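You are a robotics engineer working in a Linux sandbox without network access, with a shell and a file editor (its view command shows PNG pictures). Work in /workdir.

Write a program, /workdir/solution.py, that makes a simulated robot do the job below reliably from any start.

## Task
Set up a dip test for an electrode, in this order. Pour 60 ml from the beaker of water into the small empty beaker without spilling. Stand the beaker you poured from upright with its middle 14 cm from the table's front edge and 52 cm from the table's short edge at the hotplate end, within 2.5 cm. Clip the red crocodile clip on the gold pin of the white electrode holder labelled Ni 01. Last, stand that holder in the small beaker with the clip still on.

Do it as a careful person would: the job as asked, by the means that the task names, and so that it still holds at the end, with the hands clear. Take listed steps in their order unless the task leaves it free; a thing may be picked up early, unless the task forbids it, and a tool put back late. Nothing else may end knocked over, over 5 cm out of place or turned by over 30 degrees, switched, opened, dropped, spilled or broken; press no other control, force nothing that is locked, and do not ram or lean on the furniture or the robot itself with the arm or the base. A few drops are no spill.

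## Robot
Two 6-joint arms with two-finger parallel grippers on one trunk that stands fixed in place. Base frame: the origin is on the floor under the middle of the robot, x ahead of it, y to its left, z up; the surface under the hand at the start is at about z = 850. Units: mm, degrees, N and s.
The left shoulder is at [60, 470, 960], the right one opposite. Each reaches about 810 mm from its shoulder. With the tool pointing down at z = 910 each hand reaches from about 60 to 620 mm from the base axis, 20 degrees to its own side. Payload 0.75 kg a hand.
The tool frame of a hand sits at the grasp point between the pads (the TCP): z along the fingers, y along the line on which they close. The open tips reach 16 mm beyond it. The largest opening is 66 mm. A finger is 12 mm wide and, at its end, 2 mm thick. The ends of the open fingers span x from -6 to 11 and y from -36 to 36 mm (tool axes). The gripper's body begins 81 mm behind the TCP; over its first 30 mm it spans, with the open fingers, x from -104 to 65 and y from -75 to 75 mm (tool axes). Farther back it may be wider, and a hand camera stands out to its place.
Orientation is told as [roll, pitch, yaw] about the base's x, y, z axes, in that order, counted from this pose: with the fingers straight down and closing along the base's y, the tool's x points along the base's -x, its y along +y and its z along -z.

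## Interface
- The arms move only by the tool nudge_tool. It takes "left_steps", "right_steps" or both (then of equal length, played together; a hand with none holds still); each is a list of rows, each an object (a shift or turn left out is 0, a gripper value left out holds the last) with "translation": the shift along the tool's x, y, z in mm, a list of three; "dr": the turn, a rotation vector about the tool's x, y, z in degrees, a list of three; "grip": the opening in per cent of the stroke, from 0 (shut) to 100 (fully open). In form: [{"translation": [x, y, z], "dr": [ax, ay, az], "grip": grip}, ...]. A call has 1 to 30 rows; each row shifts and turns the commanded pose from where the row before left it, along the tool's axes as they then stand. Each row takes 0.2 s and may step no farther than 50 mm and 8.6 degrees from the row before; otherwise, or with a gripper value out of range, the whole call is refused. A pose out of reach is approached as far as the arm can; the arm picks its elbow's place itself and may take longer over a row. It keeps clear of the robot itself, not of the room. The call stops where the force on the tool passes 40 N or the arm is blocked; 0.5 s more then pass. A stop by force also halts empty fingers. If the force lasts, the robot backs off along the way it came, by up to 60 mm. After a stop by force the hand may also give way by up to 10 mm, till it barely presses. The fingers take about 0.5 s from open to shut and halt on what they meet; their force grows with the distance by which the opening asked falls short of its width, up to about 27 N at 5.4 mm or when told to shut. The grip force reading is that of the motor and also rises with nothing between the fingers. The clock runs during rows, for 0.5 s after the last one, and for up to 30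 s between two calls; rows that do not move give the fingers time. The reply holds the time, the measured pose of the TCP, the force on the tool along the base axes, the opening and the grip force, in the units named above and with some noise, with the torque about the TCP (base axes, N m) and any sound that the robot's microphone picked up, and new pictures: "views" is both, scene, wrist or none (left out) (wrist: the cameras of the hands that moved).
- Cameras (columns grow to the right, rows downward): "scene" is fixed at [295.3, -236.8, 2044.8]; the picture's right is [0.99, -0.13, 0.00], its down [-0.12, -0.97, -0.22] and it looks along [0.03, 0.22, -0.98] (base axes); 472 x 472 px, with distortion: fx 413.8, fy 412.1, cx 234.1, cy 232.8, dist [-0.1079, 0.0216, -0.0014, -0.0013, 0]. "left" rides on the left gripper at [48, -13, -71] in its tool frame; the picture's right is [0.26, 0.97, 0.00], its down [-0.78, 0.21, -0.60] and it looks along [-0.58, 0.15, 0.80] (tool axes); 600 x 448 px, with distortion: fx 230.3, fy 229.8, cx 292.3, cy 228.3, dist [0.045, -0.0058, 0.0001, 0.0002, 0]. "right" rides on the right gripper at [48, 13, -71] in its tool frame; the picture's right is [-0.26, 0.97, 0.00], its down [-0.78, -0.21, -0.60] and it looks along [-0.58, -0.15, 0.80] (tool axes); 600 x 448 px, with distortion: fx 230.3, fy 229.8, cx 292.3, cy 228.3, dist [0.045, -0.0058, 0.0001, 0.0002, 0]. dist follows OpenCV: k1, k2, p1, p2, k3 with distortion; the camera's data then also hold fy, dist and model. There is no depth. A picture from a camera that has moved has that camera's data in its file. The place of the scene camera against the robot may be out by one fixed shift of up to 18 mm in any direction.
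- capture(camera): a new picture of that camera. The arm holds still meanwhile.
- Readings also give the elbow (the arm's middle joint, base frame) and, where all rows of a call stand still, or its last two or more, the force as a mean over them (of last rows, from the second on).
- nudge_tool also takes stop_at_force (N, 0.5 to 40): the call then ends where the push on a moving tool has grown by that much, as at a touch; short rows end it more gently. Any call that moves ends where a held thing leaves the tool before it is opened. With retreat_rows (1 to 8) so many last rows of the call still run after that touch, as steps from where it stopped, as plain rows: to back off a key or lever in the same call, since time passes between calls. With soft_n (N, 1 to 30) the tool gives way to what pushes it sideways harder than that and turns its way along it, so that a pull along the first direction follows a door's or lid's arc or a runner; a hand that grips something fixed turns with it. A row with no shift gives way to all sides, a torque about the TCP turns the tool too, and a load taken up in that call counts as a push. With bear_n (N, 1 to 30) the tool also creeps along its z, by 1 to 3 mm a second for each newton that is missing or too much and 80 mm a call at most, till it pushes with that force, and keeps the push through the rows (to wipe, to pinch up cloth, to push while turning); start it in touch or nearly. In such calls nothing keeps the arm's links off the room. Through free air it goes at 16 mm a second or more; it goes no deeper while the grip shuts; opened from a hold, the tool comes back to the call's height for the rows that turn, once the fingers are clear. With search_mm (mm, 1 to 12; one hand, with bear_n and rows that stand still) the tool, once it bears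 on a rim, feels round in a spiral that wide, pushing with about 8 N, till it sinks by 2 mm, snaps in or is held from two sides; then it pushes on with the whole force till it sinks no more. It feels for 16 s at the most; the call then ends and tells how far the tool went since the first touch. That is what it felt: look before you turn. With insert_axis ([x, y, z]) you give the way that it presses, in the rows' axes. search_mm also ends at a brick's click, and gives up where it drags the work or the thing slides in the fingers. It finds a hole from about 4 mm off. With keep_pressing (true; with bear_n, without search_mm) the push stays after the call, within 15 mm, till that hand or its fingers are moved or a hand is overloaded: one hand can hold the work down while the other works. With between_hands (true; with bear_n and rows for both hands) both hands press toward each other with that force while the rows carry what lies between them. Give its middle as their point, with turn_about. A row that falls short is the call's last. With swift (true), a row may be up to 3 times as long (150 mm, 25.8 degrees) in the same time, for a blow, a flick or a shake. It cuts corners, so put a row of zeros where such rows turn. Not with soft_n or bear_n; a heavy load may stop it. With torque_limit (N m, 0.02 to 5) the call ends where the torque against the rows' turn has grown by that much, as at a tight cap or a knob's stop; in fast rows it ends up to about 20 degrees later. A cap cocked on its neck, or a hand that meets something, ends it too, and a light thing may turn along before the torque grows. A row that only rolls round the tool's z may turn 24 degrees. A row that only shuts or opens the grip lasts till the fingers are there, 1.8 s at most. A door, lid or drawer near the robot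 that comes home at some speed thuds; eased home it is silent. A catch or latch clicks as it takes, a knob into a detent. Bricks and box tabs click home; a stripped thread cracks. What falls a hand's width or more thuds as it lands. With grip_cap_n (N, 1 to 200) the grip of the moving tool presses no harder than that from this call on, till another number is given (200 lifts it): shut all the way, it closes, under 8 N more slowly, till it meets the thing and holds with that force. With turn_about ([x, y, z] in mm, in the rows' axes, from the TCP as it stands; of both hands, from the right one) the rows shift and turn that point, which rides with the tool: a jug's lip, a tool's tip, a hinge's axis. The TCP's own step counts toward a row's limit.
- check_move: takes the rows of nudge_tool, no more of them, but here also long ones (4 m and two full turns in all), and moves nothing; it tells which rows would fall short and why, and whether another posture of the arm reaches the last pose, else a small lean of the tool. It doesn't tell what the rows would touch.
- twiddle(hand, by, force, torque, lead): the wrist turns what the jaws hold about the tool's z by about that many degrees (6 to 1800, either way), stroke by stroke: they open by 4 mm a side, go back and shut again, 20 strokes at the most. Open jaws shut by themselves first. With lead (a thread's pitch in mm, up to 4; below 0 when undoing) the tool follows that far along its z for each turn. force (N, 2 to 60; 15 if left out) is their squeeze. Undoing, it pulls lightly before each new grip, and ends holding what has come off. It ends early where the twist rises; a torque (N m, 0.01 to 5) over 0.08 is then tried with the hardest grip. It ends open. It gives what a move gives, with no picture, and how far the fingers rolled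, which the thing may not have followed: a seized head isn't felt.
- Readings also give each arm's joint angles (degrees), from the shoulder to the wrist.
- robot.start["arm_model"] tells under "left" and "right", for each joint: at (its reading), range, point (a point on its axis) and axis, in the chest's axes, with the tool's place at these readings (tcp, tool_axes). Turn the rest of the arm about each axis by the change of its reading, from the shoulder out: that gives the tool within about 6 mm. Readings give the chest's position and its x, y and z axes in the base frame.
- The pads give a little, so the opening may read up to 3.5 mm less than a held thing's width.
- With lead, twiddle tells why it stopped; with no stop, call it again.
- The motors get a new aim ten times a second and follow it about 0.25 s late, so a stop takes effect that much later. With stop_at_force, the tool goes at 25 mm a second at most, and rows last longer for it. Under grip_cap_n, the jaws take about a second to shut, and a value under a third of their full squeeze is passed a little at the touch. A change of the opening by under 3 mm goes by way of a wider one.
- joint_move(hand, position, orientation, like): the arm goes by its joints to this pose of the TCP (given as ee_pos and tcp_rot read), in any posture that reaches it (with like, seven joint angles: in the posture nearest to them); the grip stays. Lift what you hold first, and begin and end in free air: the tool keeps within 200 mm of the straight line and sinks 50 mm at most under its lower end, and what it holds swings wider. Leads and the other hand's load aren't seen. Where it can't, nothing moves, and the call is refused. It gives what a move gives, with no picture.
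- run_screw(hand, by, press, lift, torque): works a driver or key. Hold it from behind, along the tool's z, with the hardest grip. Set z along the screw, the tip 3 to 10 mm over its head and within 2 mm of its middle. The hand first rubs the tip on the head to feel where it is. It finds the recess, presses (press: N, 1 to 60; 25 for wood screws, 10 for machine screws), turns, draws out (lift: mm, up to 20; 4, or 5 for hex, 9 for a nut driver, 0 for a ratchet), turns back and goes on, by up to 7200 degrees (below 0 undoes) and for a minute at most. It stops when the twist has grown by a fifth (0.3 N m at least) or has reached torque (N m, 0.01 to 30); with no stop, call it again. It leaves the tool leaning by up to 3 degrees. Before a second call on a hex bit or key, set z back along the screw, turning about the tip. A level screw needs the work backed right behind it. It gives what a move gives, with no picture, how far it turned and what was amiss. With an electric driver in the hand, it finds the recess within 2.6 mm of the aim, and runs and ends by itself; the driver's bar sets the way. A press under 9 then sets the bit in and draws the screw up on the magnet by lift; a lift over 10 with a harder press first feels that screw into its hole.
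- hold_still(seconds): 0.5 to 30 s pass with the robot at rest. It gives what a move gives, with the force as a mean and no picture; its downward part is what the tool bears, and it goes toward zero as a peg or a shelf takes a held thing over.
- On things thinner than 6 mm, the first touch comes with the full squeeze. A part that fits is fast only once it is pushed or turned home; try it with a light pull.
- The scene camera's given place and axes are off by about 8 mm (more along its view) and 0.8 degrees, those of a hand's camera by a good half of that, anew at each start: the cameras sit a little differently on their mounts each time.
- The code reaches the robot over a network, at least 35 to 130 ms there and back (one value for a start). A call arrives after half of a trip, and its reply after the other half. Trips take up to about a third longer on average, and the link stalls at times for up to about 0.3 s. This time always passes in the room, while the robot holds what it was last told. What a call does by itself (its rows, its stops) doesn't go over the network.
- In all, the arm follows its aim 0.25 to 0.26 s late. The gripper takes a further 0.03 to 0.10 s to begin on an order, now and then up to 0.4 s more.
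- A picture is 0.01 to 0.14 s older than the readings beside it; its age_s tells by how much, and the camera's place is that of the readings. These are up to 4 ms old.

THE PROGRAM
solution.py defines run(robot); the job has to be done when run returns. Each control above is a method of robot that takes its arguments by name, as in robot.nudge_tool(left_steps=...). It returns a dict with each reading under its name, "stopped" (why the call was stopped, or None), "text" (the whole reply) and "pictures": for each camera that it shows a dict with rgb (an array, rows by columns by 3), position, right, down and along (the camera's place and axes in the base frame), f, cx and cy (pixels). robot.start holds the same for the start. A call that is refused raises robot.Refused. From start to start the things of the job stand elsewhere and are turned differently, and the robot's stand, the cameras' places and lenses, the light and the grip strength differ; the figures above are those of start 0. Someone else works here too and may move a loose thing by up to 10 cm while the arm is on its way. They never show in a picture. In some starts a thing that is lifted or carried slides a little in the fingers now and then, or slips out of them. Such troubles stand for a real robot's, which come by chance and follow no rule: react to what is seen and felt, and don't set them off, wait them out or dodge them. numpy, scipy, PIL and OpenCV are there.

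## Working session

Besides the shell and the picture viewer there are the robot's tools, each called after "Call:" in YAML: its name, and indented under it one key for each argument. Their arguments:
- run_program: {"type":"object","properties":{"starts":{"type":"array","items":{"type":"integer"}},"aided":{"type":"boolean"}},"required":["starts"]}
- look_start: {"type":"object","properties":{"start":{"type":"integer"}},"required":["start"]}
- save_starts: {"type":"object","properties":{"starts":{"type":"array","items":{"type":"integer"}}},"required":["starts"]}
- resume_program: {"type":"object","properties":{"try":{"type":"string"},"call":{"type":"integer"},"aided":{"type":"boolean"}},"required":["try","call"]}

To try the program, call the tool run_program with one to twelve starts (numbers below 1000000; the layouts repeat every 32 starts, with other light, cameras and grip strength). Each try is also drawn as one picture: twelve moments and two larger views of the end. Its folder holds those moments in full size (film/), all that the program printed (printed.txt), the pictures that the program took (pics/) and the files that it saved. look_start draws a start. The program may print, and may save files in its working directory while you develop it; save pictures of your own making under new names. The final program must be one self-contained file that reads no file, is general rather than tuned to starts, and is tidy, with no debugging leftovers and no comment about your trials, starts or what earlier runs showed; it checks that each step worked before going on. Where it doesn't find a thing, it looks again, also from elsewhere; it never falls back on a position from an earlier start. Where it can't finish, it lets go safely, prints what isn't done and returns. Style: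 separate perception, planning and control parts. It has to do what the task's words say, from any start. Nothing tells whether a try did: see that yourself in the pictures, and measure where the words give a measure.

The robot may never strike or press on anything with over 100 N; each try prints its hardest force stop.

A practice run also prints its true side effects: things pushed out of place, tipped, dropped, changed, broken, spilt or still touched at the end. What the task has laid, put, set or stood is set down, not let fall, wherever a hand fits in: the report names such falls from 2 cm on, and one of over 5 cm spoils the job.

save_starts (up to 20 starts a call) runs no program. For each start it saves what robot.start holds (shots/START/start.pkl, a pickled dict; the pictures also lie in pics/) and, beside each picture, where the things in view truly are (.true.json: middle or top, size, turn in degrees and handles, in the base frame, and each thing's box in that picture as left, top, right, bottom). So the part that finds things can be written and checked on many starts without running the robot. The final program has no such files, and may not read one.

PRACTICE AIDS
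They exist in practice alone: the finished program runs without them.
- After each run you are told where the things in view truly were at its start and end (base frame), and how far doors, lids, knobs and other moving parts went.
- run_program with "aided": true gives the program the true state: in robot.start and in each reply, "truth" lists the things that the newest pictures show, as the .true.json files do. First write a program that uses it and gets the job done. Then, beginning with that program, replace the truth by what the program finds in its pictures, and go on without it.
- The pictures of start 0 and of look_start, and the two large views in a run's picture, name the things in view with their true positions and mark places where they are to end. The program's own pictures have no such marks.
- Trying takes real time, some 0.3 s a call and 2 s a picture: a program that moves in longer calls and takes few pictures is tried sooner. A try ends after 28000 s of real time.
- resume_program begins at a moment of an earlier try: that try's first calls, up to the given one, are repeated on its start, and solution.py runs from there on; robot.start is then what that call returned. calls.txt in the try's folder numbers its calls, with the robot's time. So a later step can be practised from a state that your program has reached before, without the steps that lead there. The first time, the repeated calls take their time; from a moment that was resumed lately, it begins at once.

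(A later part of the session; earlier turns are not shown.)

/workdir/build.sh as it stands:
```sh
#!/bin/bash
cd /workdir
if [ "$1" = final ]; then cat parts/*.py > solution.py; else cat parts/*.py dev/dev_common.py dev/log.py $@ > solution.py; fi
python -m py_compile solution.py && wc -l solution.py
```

```bash
cd /workdir && ./build.sh
```

```text
2311 solution.py
```

Call:
run_program:
  starts: [96,97,100,102,106,107,109,112,115,116,119,127]
  aided: true

```text
start 96: the program ran to its end; ended at 461 s after 249 calls; force stops 0; side effects: none; picture: runs/025_start96/film.png
truly, at the start (base frame, mm): rinse beaker middle [454.0, 157.0, 892.0], turned -161.0 degrees; small beaker middle [422.0, 42.0, 886.0], turned 31.0 degrees; optical table front edge top [325.0, 80.0, 850.0], turned -90.0 degrees; red crocodile clip middle [471.0, -171.0, 855.0], turned 0.0 degrees; electrode holder middle [391.0, -90.0, 856.0], turned -90.0 degrees
truly, at the end (base frame, mm): rinse beaker middle [330.0, 180.0, 892.0], turned -121.0 degrees; small beaker middle [422.0, 41.0, 886.0], turned 32.0 degrees; optical table front edge top [325.0, 80.0, 850.0], turned -90.0 degrees; red crocodile clip middle [413.0, -6.0, 971.0], turned 174.0 degrees; electrode holder middle [422.0, 30.0, 907.0], turned -164.0 degrees; notebook middle [330.0, -645.0, 856.0], turned -94.0 degrees; red lead middle [530.0, -241.0, 866.0]; medium stir bar middle [534.0, -585.0, 858.0], turned -96.0 degrees; long stir bar middle [550.0, -585.0, 858.0], turned -88.0 degrees; glass dish middle [550.0, -585.0, 856.0], turned -90.0 degrees; webcam middle [689.0, -348.0, 909.0], turned -90.0 degrees; marker pen middle [495.0, -700.0, 859.0], turned -84.0 degrees; stirring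 speed knob middle [711.0, 407.0, 922.0], turned to 0.0 degrees (shut 0.0, open 280.0); heat knob middle [711.0, 453.0, 922.0], turned to 0.0 degrees (shut 0.0, open 280.0)
truly, parts that move: heat knob turns from 0 (shut) to 280 (open) degrees: 0 at the start, 0 to 0 on the way, 0 at the end; stirring speed knob turns from 0 (shut) to 280 (open) degrees: 0 at the start, 0 to 0 on the way, 0 at the end; potentiostat power button slides from 0 (shut) to 2 (open) mm: -0 at the start, -0 to -0 on the way, -0 at the end; potentiostat run button slides from 0 (shut) to 2 (open) mm: -0 at the start, -0 to -0 on the way, -0 at the end
Could not pour 60 ml into the small beaker: the beaker of water isn't where it was.
Could not pour 60 ml into the small beaker: the beaker has slipped in the fingers.
  !! 187 None snap ['heard: snap']
The dip test is set up.
calls 249 views 88

start 97: the program ran to its end; ended at 657 s after 367 calls; force stops 0; side effects: none; picture: runs/025_start97/film.png
truly, at the start (base frame, mm): rinse beaker middle [550.0, 130.0, 892.0], turned -90.0 degrees; small beaker middle [461.0, 96.0, 886.0], turned 125.0 degrees; optical table front edge top [425.0, 80.0, 850.0], turned -90.0 degrees; red crocodile clip middle [571.0, -171.0, 855.0], turned 0.0 degrees; electrode holder middle [491.0, -90.0, 856.0], turned -90.0 degrees
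truly, at the end (base frame, mm): rinse beaker middle [430.0, 181.0, 892.0], turned -93.0 degrees; small beaker middle [461.0, 96.0, 886.0], turned 125.0 degrees; optical table front edge top [425.0, 80.0, 850.0], turned -90.0 degrees; red crocodile clip middle [419.0, -101.0, 857.0], turned -89.0 degrees; electrode holder middle [493.0, -93.0, 857.0], turned -90.0 degrees; red lead middle [583.0, -227.0, 853.0]; paper strip middle [748.0, -18.0, 850.0], its own corners [[718.0, 254.0, 850.0], [719.0, -290.0, 850.0], [777.0, -290.0, 850.0], [776.0, 254.0, 850.0]], 100% lying open; stirring speed knob middle [811.0, 407.0, 922.0], turned to 0.0 degrees (shut 0.0, open 280.0)
truly, parts that move: stirring speed knob turns from 0 (shut) to 280 (open) degrees: 0 at the start, 0 to 0 on the way, 0 at the end; heat knob turns from 0 (shut) to 280 (open) degrees: 0 at the start, 0 to 0 on the way, 0 at the end
Could not pour 60 ml into the small beaker: the beaker has slipped in the fingers.
Could not clip the red clip on the holder's pin: the clip has slipped in the fingers.
  !! 233 None snap ['heard: snap']
Could not stand the holder in the small beaker: the holder has slipped in the fingers.
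Could not stand the holder in the small beaker: the electrode holder is nowhere to be seen.
Could not stand the holder in the small beaker: the electrode holder is nowhere to be seen.
Could not stand the holder in the small beaker: the electrode holder is nowhere to be seen.
Could not stand the holder in the small beaker: the electrode holder is nowhere to be seen.
Not done: stand the holder in the small beaker; see that the beaker is still at its place; take the hands back.
calls 367 views 119

start 100: the program ran to its end; ended at 588 s after 339 calls; force stops 0; side effects: none; picture: runs/025_start100/film.png
truly, at the start (base frame, mm): rinse beaker middle [481.0, 176.0, 892.0], turned -124.0 degrees; small beaker middle [373.0, 31.0, 886.0], turned 78.0 degrees; optical table front edge top [375.0, 130.0, 850.0], turned -90.0 degrees; red crocodile clip middle [521.0, -121.0, 855.0], turned 0.0 degrees; electrode holder middle [441.0, -40.0, 856.0], turned -90.0 degrees
truly, at the end (base frame, mm): rinse beaker middle [382.0, 229.0, 892.0], turned -140.0 degrees; small beaker middle [373.0, 31.0, 886.0], turned 78.0 degrees; optical table front edge top [375.0, 130.0, 850.0], turned -90.0 degrees; red crocodile clip middle [380.0, -65.0, 858.0], turned -90.0 degrees; electrode holder middle [454.0, -59.0, 857.0], turned -90.0 degrees; red lead middle [543.0, -279.0, 852.0]; paper strip middle [698.0, 32.0, 850.0], its own corners [[668.0, 304.0, 850.0], [669.0, -240.0, 850.0], [727.0, -240.0, 850.0], [726.0, 304.0, 850.0]], 100% lying open; webcam middle [739.0, -298.0, 909.0], turned -90.0 degrees; paper strip middle [821.0, 20.0, 850.0], its own corners [[795.0, 292.0, 850.0], [794.0, -252.0, 850.0], [848.0, -252.0, 850.0], [849.0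, 292.0, 850.0]], 100% lying open
truly, parts that move: heat knob turns from 0 (shut) to 280 (open) degrees: 0 at the start, 0 to 0 on the way, 0 at the end; stirring speed knob turns from 0 (shut) to 280 (open) degrees: 0 at the start, 0 to 0 on the way, 0 at the end
Could not stand the beaker at its place: there is no free way to stand the beaker.
Could not stand the beaker at its place: the beaker has slipped in the fingers.
  !! 283 None snap ['heard: snap']
Could not stand the holder in the small beaker: the left hand has no place from which to see [361.  44. 941.].
Could not stand the holder in the small beaker: the left hand has no place from which to see [361.  44. 941.].
Could not stand the holder in the small beaker: the left hand has no place from which to see [361.  44. 941.].
Could not stand the holder in the small beaker: the left hand has no place from which to see [361.  44. 941.].
Could not stand the holder in the small beaker: the left hand has no place from which to see [361.  44. 941.].
Not done: stand the holder in the small beaker; see that the beaker is still at its place; take the hands back.
calls 339 views 109

start 102: the program ran to its end; ended at 431 s after 254 calls; force stops 1, the hardest at 40 N; side effects: none; picture: runs/025_start102/film.png
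truly, at the start (base frame, mm): rinse beaker middle [548.0, 121.0, 892.0], turned -134.0 degrees; small beaker middle [521.0, -83.0, 886.0], turned -154.0 degrees; optical table front edge top [425.0, 30.0, 850.0], turned -90.0 degrees; red crocodile clip middle [571.0, -221.0, 855.0], turned 0.0 degrees; electrode holder middle [491.0, -140.0, 856.0], turned -90.0 degrees
truly, at the end (base frame, mm): rinse beaker middle [430.0, 132.0, 892.0], turned -118.0 degrees; small beaker middle [522.0, -83.0, 886.0], turned -154.0 degrees; optical table front edge top [425.0, 30.0, 850.0], turned -90.0 degrees; red crocodile clip middle [512.0, -127.0, 977.0], turned -178.0 degrees; electrode holder middle [520.0, -97.0, 910.0], turned -177.0 degrees; notebook middle [430.0, -695.0, 856.0], turned -94.0 degrees; red lead middle [629.0, -319.0, 867.0]; medium stir bar middle [634.0, -635.0, 858.0], turned -96.0 degrees
truly, parts that move: stirring speed knob turns from 0 (shut) to 280 (open) degrees: 0 at the start, 0 to 0 on the way, 0 at the end; heat knob turns from 0 (shut) to 280 (open) degrees: 0 at the start, 0 to 0 on the way, 0 at the end
  !! 62 stopped in row 3 (left hand): the force on the tool passed its limit at 40 N (the readings are from after the stop); the commanded pose is now the measured one None []
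Could not pour 60 ml into the small beaker: the left arm was stopped in row 3 (left hand): the force on the tool passed its limit at 40 N (the readings are from after the stop); the commanded pose is now the measured one.
  !! 192 None snap ['heard: snap']
The dip test is set up.
calls 254 views 83

start 106: the program ran to its end; ended at 423 s after 252 calls; force stops 0; side effects: none; picture: runs/025_start106/film.png
truly, at the start (base frame, mm): rinse beaker middle [481.0, 123.0, 892.0], turned 96.0 degrees; small beaker middle [367.0, 66.0, 886.0], turned -100.0 degrees; optical table front edge top [425.0, 80.0, 850.0], turned -90.0 degrees; red crocodile clip middle [571.0, -171.0, 855.0], turned 0.0 degrees; electrode holder middle [491.0, -90.0, 856.0], turned -90.0 degrees
truly, at the end (base frame, mm): rinse beaker middle [431.0, 182.0, 892.0], turned -167.0 degrees; small beaker middle [367.0, 66.0, 886.0], turned -100.0 degrees; optical table front edge top [425.0, 80.0, 850.0], turned -90.0 degrees; red crocodile clip middle [358.0, 28.0, 982.0], turned 177.0 degrees; electrode holder middle [366.0, 51.0, 911.0], turned 153.0 degrees; notebook middle [430.0, -645.0, 856.0], turned -94.0 degrees; red lead middle [588.0, -246.0, 868.0]; medium stir bar middle [634.0, -585.0, 858.0], turned -96.0 degrees; long stir bar middle [650.0, -585.0, 858.0], turned -88.0 degrees; glass dish middle [650.0, -585.0, 856.0], turned -90.0 degrees
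truly, parts that move: stirring speed knob turns from 0 (shut) to 280 (open) degrees: 0 at the start, 0 to 0 on the way, 0 at the end; heat knob turns from 0 (shut) to 280 (open) degrees: 0 at the start, 0 to 0 on the way, 0 at the end
  !! 190 None snap ['heard: snap']
The dip test is set up.
calls 252 views 79

start 107: the program ran to its end; ended at 515 s after 281 calls; force stops 0; side effects: none; picture: runs/025_start107/film.png
truly, at the start (base frame, mm): rinse beaker middle [509.0, 95.0, 892.0], turned 115.0 degrees; small beaker middle [413.0, 14.0, 886.0], turned 159.0 degrees; optical table front edge top [375.0, 30.0, 850.0], turned -90.0 degrees; red crocodile clip middle [521.0, -221.0, 855.0], turned 0.0 degrees; electrode holder middle [441.0, -140.0, 856.0], turned -90.0 degrees
truly, at the end (base frame, mm): rinse beaker middle [381.0, 129.0, 892.0], turned -135.0 degrees; small beaker middle [413.0, 12.0, 886.0], turned 159.0 degrees; optical table front edge top [375.0, 30.0, 850.0], turned -90.0 degrees; red crocodile clip middle [407.0, -36.0, 971.0], turned 174.0 degrees; electrode holder middle [413.0, 1.0, 907.0], turned 168.0 degrees; red lead middle [561.0, -305.0, 866.0]; notebook middle [380.0, -695.0, 856.0], turned -94.0 degrees; medium stir bar middle [584.0, -635.0, 858.0], turned -96.0 degrees; long stir bar middle [600.0, -635.0, 858.0], turned -88.0 degrees; glass dish middle [600.0, -635.0, 856.0], turned -90.0 degrees
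truly, parts that move: heat knob turns from 0 (shut) to 280 (open) degrees: 0 at the start, 0 to 0 on the way, 0 at the end; stirring speed knob turns from 0 (shut) to 280 (open) degrees: 0 at the start, 0 to 0 on the way, 0 at the end; potentiostat power button slides from 0 (shut) to 2 (open) mm: -0 at the start, -0 to -0 on the way, -0 at the end
Could not pour 60 ml into the small beaker: the beaker of water isn't where it was.
  !! 223 None snap ['heard: snap']
The dip test is set up.
calls 281 views 90

start 109: the program ran to its end; ended at 781 s after 434 calls; force stops 0; side effects: none; picture: runs/025_start109/film.png
truly, at the start (base frame, mm): rinse beaker middle [464.0, 191.0, 892.0], turned 83.0 degrees; small beaker middle [410.0, -20.0, 886.0], turned -15.0 degrees; optical table front edge top [375.0, 80.0, 850.0], turned -90.0 degrees; red crocodile clip middle [521.0, -171.0, 855.0], turned 0.0 degrees; electrode holder middle [441.0, -90.0, 856.0], turned -90.0 degrees
truly, at the end (base frame, mm): rinse beaker middle [378.0, 179.0, 892.0], turned -16.0 degrees; small beaker middle [337.0, 23.0, 886.0], turned -16.0 degrees; optical table front edge top [375.0, 80.0, 850.0], turned -90.0 degrees; red crocodile clip middle [362.0, -98.0, 858.0], turned -92.0 degrees; electrode holder middle [436.0, -94.0, 857.0], turned -94.0 degrees; red lead middle [535.0, -266.0, 854.0]; paper strip middle [698.0, -18.0, 850.0], its own corners [[669.0, 254.0, 850.0], [668.0, -291.0, 850.0], [726.0, -291.0, 850.0], [727.0, 254.0, 850.0]], 100% lying open; webcam middle [739.0, -348.0, 909.0], turned -90.0 degrees
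truly, parts that move: heat knob turns from 0 (shut) to 280 (open) degrees: 0 at the start, 0 to 0 on the way, 0 at the end; stirring speed knob turns from 0 (shut) to 280 (open) degrees: 0 at the start, 0 to 0 on the way, 0 at the end
Could not pour 60 ml into the small beaker: the beaker has slipped in the fingers.
Could not pour 60 ml into the small beaker: there is no free way to pour.
Could not clip the red clip on the holder's pin: the clip has slipped in the fingers.
  !! 313 None snap ['heard: snap']
Could not stand the holder in the small beaker: the holder has slipped in the fingers.
Could not stand the holder in the small beaker: the electrode holder is nowhere to be seen.
Could not stand the holder in the small beaker: the electrode holder is nowhere to be seen.
Could not stand the holder in the small beaker: the electrode holder is nowhere to be seen.
Could not stand the holder in the small beaker: the electrode holder is nowhere to be seen.
Not done: stand the holder in the small beaker; see that the beaker is still at its place; take the hands back.
calls 434 views 152

start 112: the program ran to its end; ended at 398 s after 251 calls; force stops 0; side effects: none; picture: runs/025_start112/film.png
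truly, at the start (base frame, mm): rinse beaker middle [496.0, 213.0, 892.0], turned 70.0 degrees; small beaker middle [477.0, 10.0, 886.0], turned -148.0 degrees; optical table front edge top [425.0, 80.0, 850.0], turned -90.0 degrees; red crocodile clip middle [571.0, -171.0, 855.0], turned 0.0 degrees; electrode holder middle [491.0, -90.0, 856.0], turned -90.0 degrees
truly, at the end (base frame, mm): rinse beaker middle [430.0, 178.0, 892.0], turned 15.0 degrees; small beaker middle [477.0, 6.0, 886.0], turned -148.0 degrees; optical table front edge top [425.0, 80.0, 850.0], turned -90.0 degrees; red crocodile clip middle [468.0, -38.0, 977.0], turned 179.0 degrees; electrode holder middle [475.0, -8.0, 909.0], turned -160.0 degrees; notebook middle [430.0, -645.0, 856.0], turned -94.0 degrees; red lead middle [609.0, -234.0, 866.0]; medium stir bar middle [634.0, -585.0, 858.0], turned -96.0 degrees; long stir bar middle [650.0, -585.0, 858.0], turned -88.0 degrees; glass dish middle [650.0, -585.0, 856.0], turned -90.0 degrees
truly, parts that move: stirring speed knob turns from 0 (shut) to 280 (open) degrees: 0 at the start, 0 to 0 on the way, 0 at the end; heat knob turns from 0 (shut) to 280 (open) degrees: 0 at the start, 0 to 0 on the way, 0 at the end
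  !! 174 None snap ['heard: snap']
Could not clip the red clip on the holder's pin: the electrode holder isn't where it was.
The dip test is set up.
calls 251 views 79

start 115: the program ran to its end; ended at 439 s after 257 calls; force stops 0; side effects: none; picture: runs/025_start115/film.png
truly, at the start (base frame, mm): rinse beaker middle [493.0, 148.0, 892.0], turned -3.0 degrees; small beaker middle [421.0, 18.0, 886.0], turned 178.0 degrees; optical table front edge top [425.0, 80.0, 850.0], turned -90.0 degrees; red crocodile clip middle [571.0, -171.0, 855.0], turned 0.0 degrees; electrode holder middle [491.0, -90.0, 856.0], turned -90.0 degrees
truly, at the end (base frame, mm): rinse beaker middle [430.0, 177.0, 892.0], turned -44.0 degrees; small beaker middle [421.0, 16.0, 886.0], turned 178.0 degrees; optical table front edge top [425.0, 80.0, 850.0], turned -90.0 degrees; red crocodile clip middle [424.0, -31.0, 971.0], turned 178.0 degrees; electrode holder middle [422.0, 6.0, 906.0], turned 159.0 degrees; notebook middle [430.0, -645.0, 856.0], turned -94.0 degrees; red lead middle [601.0, -269.0, 865.0]; medium stir bar middle [634.0, -585.0, 858.0], turned -96.0 degrees; long stir bar middle [650.0, -585.0, 858.0], turned -88.0 degrees; glass dish middle [650.0, -585.0, 856.0], turned -90.0 degrees
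truly, parts that move: stirring speed knob turns from 0 (shut) to 280 (open) degrees: 0 at the start, 0 to 0 on the way, 0 at the end; heat knob turns from 0 (shut) to 280 (open) degrees: 0 at the start, 0 to 0 on the way, 0 at the end
Could not stand the beaker at its place: the beaker has slipped in the fingers.
  !! 196 None snap ['heard: snap']
The dip test is set up.
calls 257 views 86

start 116: the program ran to its end; ended at 722 s after 409 calls; force stops 0; side effects: none; picture: runs/025_start116/film.png
truly, at the start (base frame, mm): rinse beaker middle [539.0, 224.0, 892.0], turned -148.0 degrees; small beaker middle [516.0, -26.0, 886.0], turned 172.0 degrees; optical table front edge top [425.0, 80.0, 850.0], turned -90.0 degrees; red crocodile clip middle [571.0, -171.0, 855.0], turned 0.0 degrees; electrode holder middle [491.0, -90.0, 856.0], turned -90.0 degrees
truly, at the end (base frame, mm): rinse beaker middle [417.0, 175.0, 892.0], turned -113.0 degrees; small beaker middle [516.0, -26.0, 886.0], turned 172.0 degrees; optical table front edge top [425.0, 80.0, 850.0], turned -90.0 degrees; red crocodile clip middle [412.0, -101.0, 858.0], turned -91.0 degrees; electrode holder middle [486.0, -96.0, 856.0], turned -91.0 degrees; red lead middle [607.0, -267.0, 853.0]; paper strip middle [748.0, -18.0, 850.0], its own corners [[719.0, 254.0, 850.0], [718.0, -291.0, 850.0], [776.0, -291.0, 850.0], [777.0, 254.0, 850.0]], 100% lying open; paper strip middle [871.0, -30.0, 850.0], its own corners [[845.0, 242.0, 850.0], [844.0, -303.0, 850.0], [898.0, -303.0, 850.0], [899.0, 242.0, 850.0]], 100% lying open; stirring speed knob middle [811.0, 407.0, 922.0], turned to 0.0 degrees (shut 0.0, open 280.0)
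truly, parts that move: stirring speed knob turns from 0 (shut) to 280 (open) degrees: 0 at the start, 0 to 0 on the way, 0 at the end; heat knob turns from 0 (shut) to 280 (open) degrees: 0 at the start, 0 to 0 on the way, 0 at the end; potentiostat power button slides from 0 (shut) to 2 (open) mm: -0 at the start, -0 to -0 on the way, -0 at the end
Could not pour 60 ml into the small beaker: there is no free way to pour.
Could not stand the beaker at its place: the beaker has slipped in the fingers.
Could not clip the red clip on the holder's pin: the electrode holder isn't where it was.
  !! 277 None snap ['heard: snap']
Could not stand the holder in the small beaker: the holder has slipped in the fingers.
Could not stand the holder in the small beaker: the electrode holder is nowhere to be seen.
Could not stand the holder in the small beaker: the electrode holder is nowhere to be seen.
Could not stand the holder in the small beaker: the electrode holder is nowhere to be seen.
Could not stand the holder in the small beaker: the electrode holder is nowhere to be seen.
Not done: stand the holder in the small beaker; see that the beaker is still at its place; take the hands back.
calls 409 views 143

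start 119: the program ran to its end; ended at 344 s after 205 calls; force stops 0; side effects: none; picture: runs/025_start119/film.png
truly, at the start (base frame, mm): rinse beaker middle [428.0, 68.0, 892.0], turned 173.0 degrees; small beaker middle [324.0, -25.0, 886.0], turned 141.0 degrees; optical table front edge top [375.0, 30.0, 850.0], turned -90.0 degrees; red crocodile clip middle [521.0, -221.0, 855.0], turned 0.0 degrees; electrode holder middle [441.0, -140.0, 856.0], turned -90.0 degrees
truly, at the end (base frame, mm): rinse beaker middle [382.0, 131.0, 892.0], turned -149.0 degrees; small beaker middle [324.0, -25.0, 886.0], turned 141.0 degrees; optical table front edge top [375.0, 30.0, 850.0], turned -90.0 degrees; red crocodile clip middle [319.0, -73.0, 971.0], turned 179.0 degrees; electrode holder middle [324.0, -36.0, 907.0], turned -159.0 degrees; red lead middle [539.0, -314.0, 866.0]; notebook middle [380.0, -695.0, 856.0], turned -94.0 degrees; medium stir bar middle [584.0, -635.0, 858.0], turned -96.0 degrees
truly, parts that move: heat knob turns from 0 (shut) to 280 (open) degrees: 0 at the start, 0 to 0 on the way, 0 at the end; stirring speed knob turns from 0 (shut) to 280 (open) degrees: 0 at the start, 0 to 0 on the way, 0 at the end; potentiostat power button slides from 0 (shut) to 2 (open) mm: -0 at the start, -0 to -0 on the way, -0 at the end
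  !! 138 None snap ['heard: snap']
The dip test is set up.
calls 205 views 68

start 127: the program ran to its end; ended at 570 s after 293 calls; force stops 4, the hardest at 40 N; side effects: spilled 6 ml or g; rinse beaker is still touched; something was spilt; picture: runs/025_start127/film.png
truly, at the start (base frame, mm): rinse beaker middle [402.0, 236.0, 892.0], turned 33.0 degrees; small beaker middle [386.0, 24.0, 886.0], turned -68.0 degrees; optical table front edge top [325.0, 130.0, 850.0], turned -90.0 degrees; red crocodile clip middle [471.0, -121.0, 855.0], turned 0.0 degrees; electrode holder middle [391.0, -40.0, 856.0], turned -90.0 degrees
truly, at the end (base frame, mm): rinse beaker middle [345.0, 212.0, 892.0], turned 52.0 degrees; small beaker middle [386.0, 24.0, 886.0], turned -68.0 degrees; optical table front edge top [325.0, 130.0, 850.0], turned -90.0 degrees; red crocodile clip middle [471.0, -121.0, 855.0], turned 0.0 degrees; electrode holder middle [457.0, -24.0, 857.0], turned -98.0 degrees; paper strip middle [648.0, 32.0, 850.0], its own corners [[618.0, 304.0, 850.0], [619.0, -240.0, 850.0], [677.0, -240.0, 850.0], [676.0, 304.0, 850.0]], 100% lying open; red lead middle [545.0, -312.0, 852.0]; webcam middle [689.0, -298.0, 909.0], turned -90.0 degrees; paper strip middle [771.0, 20.0, 850.0], its own corners [[745.0, 292.0, 850.0], [744.0, -252.0, 850.0], [798.0, -252.0, 850.0], [799.0, 292.0, 850.0]], 100% lying open; stirring speed knob middle [711.0, 457.0, 922.0], turned to 0.0 degrees (shut 0.0, open 280.0)
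truly, parts that move: heat knob turns from 0 (shut) to 280 (open) degrees: 0 at the start, 0 to 0 on the way, 0 at the end; stirring speed knob turns from 0 (shut) to 280 (open) degrees: 0 at the start, 0 to 0 on the way, 0 at the end
Could not pour 60 ml into the small beaker: the beaker has slipped in the fingers.
Could not stand the beaker at its place: the beaker has slipped in the fingers.
  !! 125 None thud, thud ['heard: thud, thud']
Could not stand the beaker at its place: there is no free way to stand the beaker.
Could not stand the beaker at its place: the beaker has slipped in the fingers.
  !! 282 stopped in row 1 (left hand): the force on the tool passed its limit at 40 N (the readings are from after the stop); the commanded pose is now the measured one None []
Could not stand the beaker at its place: the left arm was stopped in row 1 (left hand): the force on the tool passed its limit at 40 N (the readings are from after the stop); the commanded pose is now the measured one.
  !! 287 stopped in row 1 (left hand): the force on the tool passed its limit at 40 N (the readings are from after the stop); the commanded pose is now the measured one None []
While letting go: the left arm was stopped in row 1 (left hand): the force on the tool passed its limit at 40 N (the readings are from after the stop); the commanded pose is now the measured one.
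  !! 290 stopped in row 2 (left hand): the force on the tool passed its limit at 40 N (the readings are from after the stop); the commanded pose is now the measured one None []
While letting go: the left arm was stopped in row 2 (left hand): the force on the tool passed its limit at 40 N (the readings are from after the stop); the commanded pose is now the measured one.
  !! 293 stopped in row 2 (left hand): the force on the tool passed its limit at 40 N (the readings are from after the stop); the commanded pose is now the measured one None []
While letting go: the left arm was stopped in row 2 (left hand): the force on the tool passed its limit at 40 N (the readings are from after the stop); the commanded pose is now the measured one.
Not done: stand the beaker at its place; clip the red clip on the holder's pin; stand the holder in the small beaker; see that the beaker is still at its place; take the hands back.
calls 293 views 109
```

```bash
cd /workdir; for s in 96 97 100 109 115 116; do echo == $s; grep "  hold \|>>>\|grasped beaker\|  water small.*tilt [1-9]\|plan_pour" runs/025_start$s/log.txt | grep -v "holder\|clip\|snap" | sed 's/check_hold\/measure_hold//' | cut -c1-210; done
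```

```text
== 96
[36] plan_pour 0.6s [('dir', -120, 'hold', np.float64(38.0), 45)]
[40] >>> Could not pour 60 ml into the small beaker: the beaker of water isn't where it was.
[53] plan_pour 0.4s [('dir', -120, 'hold', np.float64(45.0), 30)]
[66] grasped beaker of water 59.1 [39.9  0.1 16.3]
[68]   hold carry_to_pour/ v29 holes 0 -0.01 err [ 2.4 -0.8 19.8] tilt 0.0/0 az -160/-165.0 
[69] plan_pour_from_hand 0.0s [('dir', -120, 'hold', np.float64(43.0), 30)]
[71]   hold carry_to_pour/ v31 holes 0 -0.00 err [ 3.  -1.1 19.2] tilt 0.1/0 az -120/-125.0 SLID 0.20 err [ 3.1  4.1 56. ] tilt 0.8/0 az -120/-125.0
[71] >>> Could not pour 60 ml into the small beaker: the beaker has slipped in the fingers.
[72]   hold clear_hands/put_down/measure_hold v32 holes 0 0.20 err [ 3.1  4.1 56. ] tilt 0.8/0 az -120/-125.0 
[100] plan_pour 0.7s [('dir', -120, 'hold', np.float64(38.0), 45)]
[112] grasped beaker of water 59.4 [32.3  0.4 17.4]
[115]   hold carry_to_pour/ v44 holes 17 0.06 err [0.  2.1 0.1] tilt 0.2/0 az -124/-125.0 SLID 0.26 err [ 0.7 -1.6  0.7] tilt 2.0/0 az -124/-125.0
[116] plan_pour_from_hand 0.0s [('dir', -120, 'hold', np.float64(36.0), 45)]
[118]   hold carry_to_pour/ v46 holes 18 0.27 err [ 1.1 -2.2  1. ] tilt 0.1/2 az -121/-121.0 
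[121]   hold follow_hold/ v48 holes 28 0.21 err [ 1.3 -2.1  0.3] tilt 27.1/29 az -120/-121.0 
[128]   water small beaker v51 59.7 tilt 56
[129]   hold follow_hold/ v52 holes 22 0.14 err [-0.3 -0.4 -1. ] tilt 53.5/56 az -119/-122.0 
[132]   hold set_down/ v54 holes 19 0.22 err [ 1.3 -1.5  1. ] tilt 1.1/3 az -120/-121.0 
[134]   hold set_down/ v55 holes 24 0.20 err [ 1. -2.  1.] tilt 1.1/2 az -120/-121.0 
[249] >>> The dip test is set up.
[249] >>> calls 249 views 88
== 97
[36] plan_pour 0.8s [('dir', -90, 'hold', np.float64(38.0), 30)]
[49] grasped beaker of water 59.4 [32.7 -0.9 18. ]
[57]   hold carry_to_pour/ v21 holes 26 0.03 err [-1.2  0.  24.3] tilt 0.3/0 az -90/-91.0 SLID 0.24 err [ 0.  -2.2  0.6] tilt 1.5/0 az -90/-91.0
[57] >>> Could not pour 60 ml into the small beaker: the beaker has slipped in the fingers.
[58]   hold clear_hands/put_down/measure_hold v22 holes 25 0.24 err [ 0.  -2.2  0.5] tilt 1.5/0 az -90/-91.0 
[79] plan_pour 0.8s [('dir', -90, 'hold', np.float64(38.0), 15)]
[96] grasped beaker of water 60.1 [34.  -1.3 19.2]
[101]   hold carry_to_pour/ v34 holes 24 0.09 err [ 0.3  0.6 -0.9] tilt 0.1/0 az -92/-91.0 SLID 0.22 err [ 1.  -2.3  0.1] tilt 3.6/0 az -92/-91.0
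[102] plan_pour_from_hand 0.0s [('dir', -90, 'hold', np.float64(38.0), 15)]
[104]   hold carry_to_pour/ v36 holes 30 0.23 err [ 1.5 -2.7  0.1] tilt 0.8/3 az -90/-88.0 
[107]   hold follow_hold/ v38 holes 40 0.16 err [ 1.4 -2.1 -0. ] tilt 26.9/31 az -90/-88.0 
[115]   water small beaker v41 70.0 tilt 58
[116]   hold follow_hold/ v42 holes 55 0.15 err [ 1.1 -1.4 -0.8] tilt 54.2/58 az -89/-87.0 
[119]   hold set_down/ v44 holes 29 0.15 err [ 1.3 -2.4  0.1] tilt 0.4/4 az -91/-94.0 SLID 0.24 err [ 1.6 -3.5 -0.9] tilt 6.0/4 az -91/-94.0
[121]   hold set_down/ v45 holes 21 0.20 err [ 0.7 -4.2 -0.2] tilt 0.4/2 az -90/-94.0 
[367] >>> calls 367 views 119
== 100
[36] plan_pour 0.8s [('dir', -135, 'hold', np.float64(45.0), 30)]
[52] grasped beaker of water 59.3 [41.3 -1.4 17.4]
[55]   hold carry_to_pour/ v21 holes 26 0.14 err [ 0.   1.9 -0.2] tilt 0.4/1 az -126/-123.0 SLID 0.31 err [-0.4 -1.9 -0.8] tilt 2.2/1 az -126/-123.0
[56] plan_pour_from_hand 0.1s [('dir', -150, 'hold', np.float64(46.0), 30)]
[58]   hold carry_to_pour/ v23 holes 18 0.20 err [-0.5 -0.9  1. ] tilt 0.2/3 az -150/-148.0 
[61]   hold follow_hold/ v25 holes 39 0.24 err [-0.2 -0.7  0.5] tilt 27.4/30 az -150/-148.0 
[68]   water small beaker v28 65.3 tilt 56
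[69]   hold follow_hold/ v29 holes 59 0.23 err [-0.4  0.2  0.8] tilt 54.0/56 az -151/-147.0 
[72]   hold set_down/ v31 holes 22 0.17 err [ 0.5 -1.5 -0.1] tilt 0.1/3 az -150/-148.0 SLID 0.25 err [-1.3 -4.6  5.2] tilt 10.2/3 az -150/-148.0
[72] >>> Could not stand the beaker at its place: there is no free way to stand the beaker.
[73]   hold clear_hands/put_down/measure_hold v32 holes 22 0.25 err [-1.  -4.6  5.4] tilt 10.2/3 az -150/-148.0 
[123] grasped beaker of water 59.3 [32.6  1.4 18.6]
[127]   hold set_down/ v47 holes 19 0.07 err [ 1.8 -0.4 -1.3] tilt 0.5/1 az -147/-146.0 SLID 0.24 err [-1.8 -7.7  3.7] tilt 9.8/1 az -147/-146.0
[127] >>> Could not stand the beaker at its place: the beaker has slipped in the fingers.
[128]   hold clear_hands/put_down/measure_hold v48 holes 20 0.23 err [-1.9 -7.2  3.3] tilt 9.9/0 az -147/-146.0 
[179] grasped beaker of water 59.5 [31.3  0.8 17.5]
[182]   hold set_down/ v63 holes 20 0.12 err [ 1.6  0.6 -1.6] tilt 0.1/0 az -144/-145.0 SLID 0.25 err [ 0.2 -2.7 -1.4] tilt 2.3/0 az -144/-145.0
[184]   hold set_down/ v64 holes 25 0.21 err [ 0.2 -1.1  1.7] tilt 0.2/3 az -140/-141.0 
[339] >>> calls 339 views 109
== 109
[42] plan_pour 0.2s NONE
[56] grasped beaker of water 59.9 [33.4  0.9 18.8]
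[59]   hold set_down/ v24 holes 42 0.16 err [-1.2 -0.9  0.2] tilt 0.8/1 az 86/84.0 
[62]   hold set_down/ v25 holes 19 0.12 err [ 1.7 -1.5 -1.6] tilt 0.3/0 az -10/-13.0 
[85] plan_pour 1.0s [('dir', -15, 'hold', np.float64(45.0), 30)]
[100] grasped beaker of water 59.1 [41.4  1.5 17.3]
[105]   hold carry_to_pour/ v36 holes 30 0.13 err [ 0.7 -1.9 -0.1] tilt 0.1/0 az -12/-13.0 SLID 0.26 err [  7.4   0.2 -20.9] tilt 7.8/0 az -12/-13.0
[105] >>> Could not pour 60 ml into the small beaker: the beaker has slipped in the fingers.
[106]   hold clear_hands/put_down/measure_hold v37 holes 28 0.26 err [  7.4   0.2 -20.9] tilt 7.8/0 az -12/-13.0 
[132] plan_pour 1.1s [('dir', -15, 'hold', np.float64(38.0), 30)]
[143] grasped beaker of water 59.4 [32.8  0.9 17.9]
[147]   hold carry_to_pour/ v52 holes 34 0.00 err [-0.2 -0.6 14.8] tilt 0.1/0 az -12/-15.0 SLID 0.24 err [ 0.2 -0.5  0.9] tilt 1.7/0 az -12/-15.0
[148] plan_pour_from_hand 0.3s NONE
[148] >>> Could not pour 60 ml into the small beaker: there is no free way to pour.
[149]   hold clear_hands/put_down/measure_hold v54 holes 31 0.26 err [ 0.3 -0.7  0.4] tilt 1.7/0 az -12/-15.0 
[170] plan_pour 1.1s [('dir', -15, 'hold', np.float64(38.0), 15)]
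[187] grasped beaker of water 59.9 [31.8  0.5 18.8]
[191]   hold carry_to_pour/ v66 holes 37 0.12 err [-0.5 -0.4  0.1] tilt 0.2/0 az -14/-15.0 
[192] plan_pour_from_hand 0.1s [('dir', -15, 'hold', np.float64(37.0), 15)]
[194]   hold carry_to_pour/ v68 holes 31 0.13 err [-1.5 -1.1 -0.8] tilt 0.1/0 az -15/-16.0 SLID 0.26 err [ 2.3 -1.  -0.8] tilt 0.1/0 az -15/-16.0
[195] plan_pour_from_hand 0.0s [('dir', -15, 'hold', np.float64(37.0), 15)]
[197]   hold carry_to_pour/ v70 holes 35 0.27 err [ 3.  -1.1  0.1] tilt 0.5/1 az -15/-16.0 
[200]   hold follow_hold/ v72 holes 33 0.28 err [ 2.5 -0.4 -1.6] tilt 27.8/28 az -15/-16.0 
[207]   water small beaker v75 49.1 tilt 53
[208]   hold follow_hold/ v76 holes 53 0.20 err [ 2.2  0.6 -2.4] tilt 53.4/53 az -15/-17.0 
[212]   water small beaker v78 64.0 tilt 57
[213]   hold follow_hold/ v79 holes 52 0.16 err [ 1.8  0.4 -2.3] tilt 56.7/57 az -15/-18.0 
[216]   hold set_down/ v81 holes 33 0.29 err [ 2.6 -0.6 -0.4] tilt 0.1/0 az -15/-16.0 
[218]   hold set_down/ v82 holes 38 0.28 err [ 2.7 -0.7 -0.2] tilt 0.5/0 az -15/-16.0 
[434] >>> calls 434 views 152
== 115
[36] plan_pour 1.0s [('dir', -45, 'hold', np.float64(45.0), -45)]
[48] grasped beaker of water 58.8 [42.5 -0.8 14.8]
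[52]   hold carry_to_pour/ v21 holes 29 0.13 err [-1.2  0.3 -0.3] tilt 0.4/0 az -2/-2.0 SLID 0.28 err [ 1.1 -2.1  0.3] tilt 6.5/0 az -2/-2.0
[53] plan_pour_from_hand 0.0s [('dir', -45, 'hold', np.float64(44.0), -45)]
[55]   hold carry_to_pour/ v23 holes 18 0.14 err [-0.3 -3.5 -0.2] tilt 0.6/6 az -45/-45.0 SLID 0.28 err [-0.3 -2.4  0.2] tilt 6.2/6 az -45/-45.0
[56] plan_pour_from_hand 0.0s [('dir', -45, 'hold', np.float64(44.0), -45)]
[58]   hold carry_to_pour/ v25 holes 16 0.18 err [-0.9 -1.7  0.3] tilt 0.2/1 az -45/-45.0 
[61]   hold follow_hold/ v27 holes 19 0.18 err [ 0.6 -1.6  0.1] tilt 26.8/27 az -45/-46.0 
[68]   water small beaker v30 51.6 tilt 54
[69]   hold follow_hold/ v31 holes 0 0.20 err [ 1.9 -2.2 -0.5] tilt 53.9/54 az -45/-46.0 
[73]   water small beaker v33 63.5 tilt 56
[74]   hold follow_hold/ v34 holes 0 0.18 err [ 1.7 -1.5 -0.6] tilt 56.2/56 az -45/-46.0 
[77]   hold set_down/ v36 holes 18 0.17 err [-0.4 -1.4  0.9] tilt 0.1/0 az -45/-45.0 SLID 0.41 err [ -0.4  -4.6 -45.7] tilt 4.3/0 az -45/-45.0
[77] >>> Could not stand the beaker at its place: the beaker has slipped in the fingers.
[78]   hold clear_hands/put_down/measure_hold v37 holes 20 0.39 err [ -0.4  -4.6 -45.9] tilt 4.3/0 az -45/-45.0 
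[124] grasped beaker of water 59.5 [31.8  0.4 18. ]
[126]   hold set_down/ v52 holes 0 0.22 err [ 1.3  0.5 -0.7] tilt 0.5/1 az -50/-50.0 
[128]   hold set_down/ v53 holes 14 0.17 err [ 0.6 -0.2 -0.3] tilt 0.7/0 az -46/-45.0 
[257] >>> The dip test is set up.
[257] >>> calls 257 views 86
== 116
[37] plan_pour 0.4s [('dir', -135, 'hold', np.float64(38.0), 60)]
[50] grasped beaker of water 60.5 [33.5 -0.7 19.9]
[54]   hold carry_to_pour/ v21 holes 17 0.11 err [-0.2  1.8  0.1] tilt 0.3/0 az -148/-148.0 
[55] plan_pour_from_hand 0.0s [('dir', -135, 'hold', np.float64(39.0), 60)]
[57]   hold carry_to_pour/ v23 holes 17 0.11 err [-0.8  1.1  0.5] tilt 0.2/0 az -135/-135.0 SLID 0.23 err [ 0.2 -2.4  0.1] tilt 4.7/0 az -135/-135.0
[58] plan_pour_from_hand 0.0s [('dir', -135, 'hold', np.float64(40.0), 60)]
[60]   hold carry_to_pour/ v25 holes 18 0.18 err [ 0.  -2.2 -0. ] tilt 0.9/5 az -135/-135.0 SLID 0.26 err [-0.  -1.8  1.1] tilt 6.8/5 az -135/-135.0
[61] plan_pour_from_hand 0.1s NONE
[61] >>> Could not pour 60 ml into the small beaker: there is no free way to pour.
[62]   hold clear_hands/put_down/measure_hold v27 holes 16 0.25 err [ 0.  -1.7  1. ] tilt 7.0/5 az -135/-135.0 
[85] plan_pour 0.3s [('dir', -135, 'hold', np.float64(45.0), 45)]
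[99] grasped beaker of water 59.2 [41.4 -1.  16.3]
[102]   hold carry_to_pour/ v39 holes 16 0.07 err [0.4 1.8 0.2] tilt 0.2/0 az -134/-135.0 SLID 0.20 err [ 0.5 -2.3  0.8] tilt 5.6/0 az -134/-135.0
[103] plan_pour_from_hand 0.0s [('dir', -120, 'hold', np.float64(44.0), 45)]
[105]   hold carry_to_pour/ v41 holes 17 0.21 err [ 0.4 -2.1  0.7] tilt 0.2/6 az -120/-122.0 
[108]   hold follow_hold/ v43 holes 23 0.21 err [ 2.1 -1.8  0.1] tilt 27.1/32 az -120/-123.0 SLID 0.28 err [ 1.6 -0.1  0.5] tilt 31.4/32 az -121/-123.0
[115]   water small beaker v46 58.1 tilt 54
[116]   hold follow_hold/ v47 holes 14 0.26 err [-0.  -3.3 -0.7] tilt 55.7/54 az -121/-123.0 
[119]   hold set_down/ v49 holes 14 0.18 err [ 0.5 -2.2 -0.9] tilt 1.1/1 az -119/-121.0 SLID 0.36 err [  1.4  -4.3 -46.2] tilt 1.8/1 az -119/-121.0
[119] >>> Could not stand the beaker at its place: the beaker has slipped in the fingers.
[120]   hold clear_hands/put_down/measure_hold v50 holes 15 0.34 err [  1.6  -4.4 -45.5] tilt 1.9/1 az -119/-121.0 
[158] grasped beaker of water 59.5 [31.5  0.2 17.6]
[161]   hold set_down/ v65 holes 15 0.13 err [ 0.3 -1.1 -0.5] tilt 0.3/0 az -122/-123.0 
[163]   hold set_down/ v66 holes 20 0.05 err [-0.   4.7 28. ] tilt 0.6/1 az -120/-114.0 
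[409] >>> calls 409 views 143
```

```bash
cd /workdir && ls parts dev runs | head -100 && wc -l parts/* && cat build.sh
```

```text
dev:
cal.pkl
crop.py
dev_common.py
e1.py
e10.py
e11.py
e12.py
e2.py
e3.py
e4.py
e5.py
e6.py
e7.py
e8.py
e9.py
ed.py
kin.py
layouts.py
lib0.py
log.py
ls.py
mkset.py
mont.py
moves.py
spots.py
sv.py
t1.py
t10.py
t11.py
t12.py
t13.py
t14.py
t15.py
t16.py
t17.py
t18.py
t19.py
t2.py
t3.py
t4.py
t5.py
t6.py
t7.py
t8.py
t9.py
util.py
vis.py

parts:
00_head.py
10_geometry.py
20_view.py
25_fit.py
30_things.py
35_small.py
50_plan.py
55_moves.py
60_arm.py
70_bench.py
75_water.py
77_electrode.py
80_run.py

runs:
002_start1
004_start0
005_start0
005_start3
006_start0
006_start3
007_start0
008_start0
009_start0
010_start0
011_start0
011_start1
011_start21
011_start30
011_start7
012_start9
013_start9
014_start9
015_start9
016_start2
016_start6
017_start1
017_start10
017_start14
017_start20
017_start23
017_start26
017_start28
017_start3
017_start31
017_start4
017_start5
017_start8
018_start0
018_start2
    33 parts/00_head.py
   209 parts/10_geometry.py
   236 parts/20_view.py
    85 parts/25_fit.py
   167 parts/30_things.py
   134 parts/35_small.py
   120 parts/50_plan.py
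   348 parts/55_moves.py
   228 parts/60_arm.py
   193 parts/70_bench.py
   212 parts/75_water.py
   198 parts/77_electrode.py
    48 parts/80_run.py
  2211 total
#!/bin/bash
cd /workdir
if [ "$1" = final ]; then cat parts/*.py > solution.py; else cat parts/*.py dev/dev_common.py dev/log.py $@ > solution.py; fi
python -m py_compile solution.py && wc -l solution.py
```

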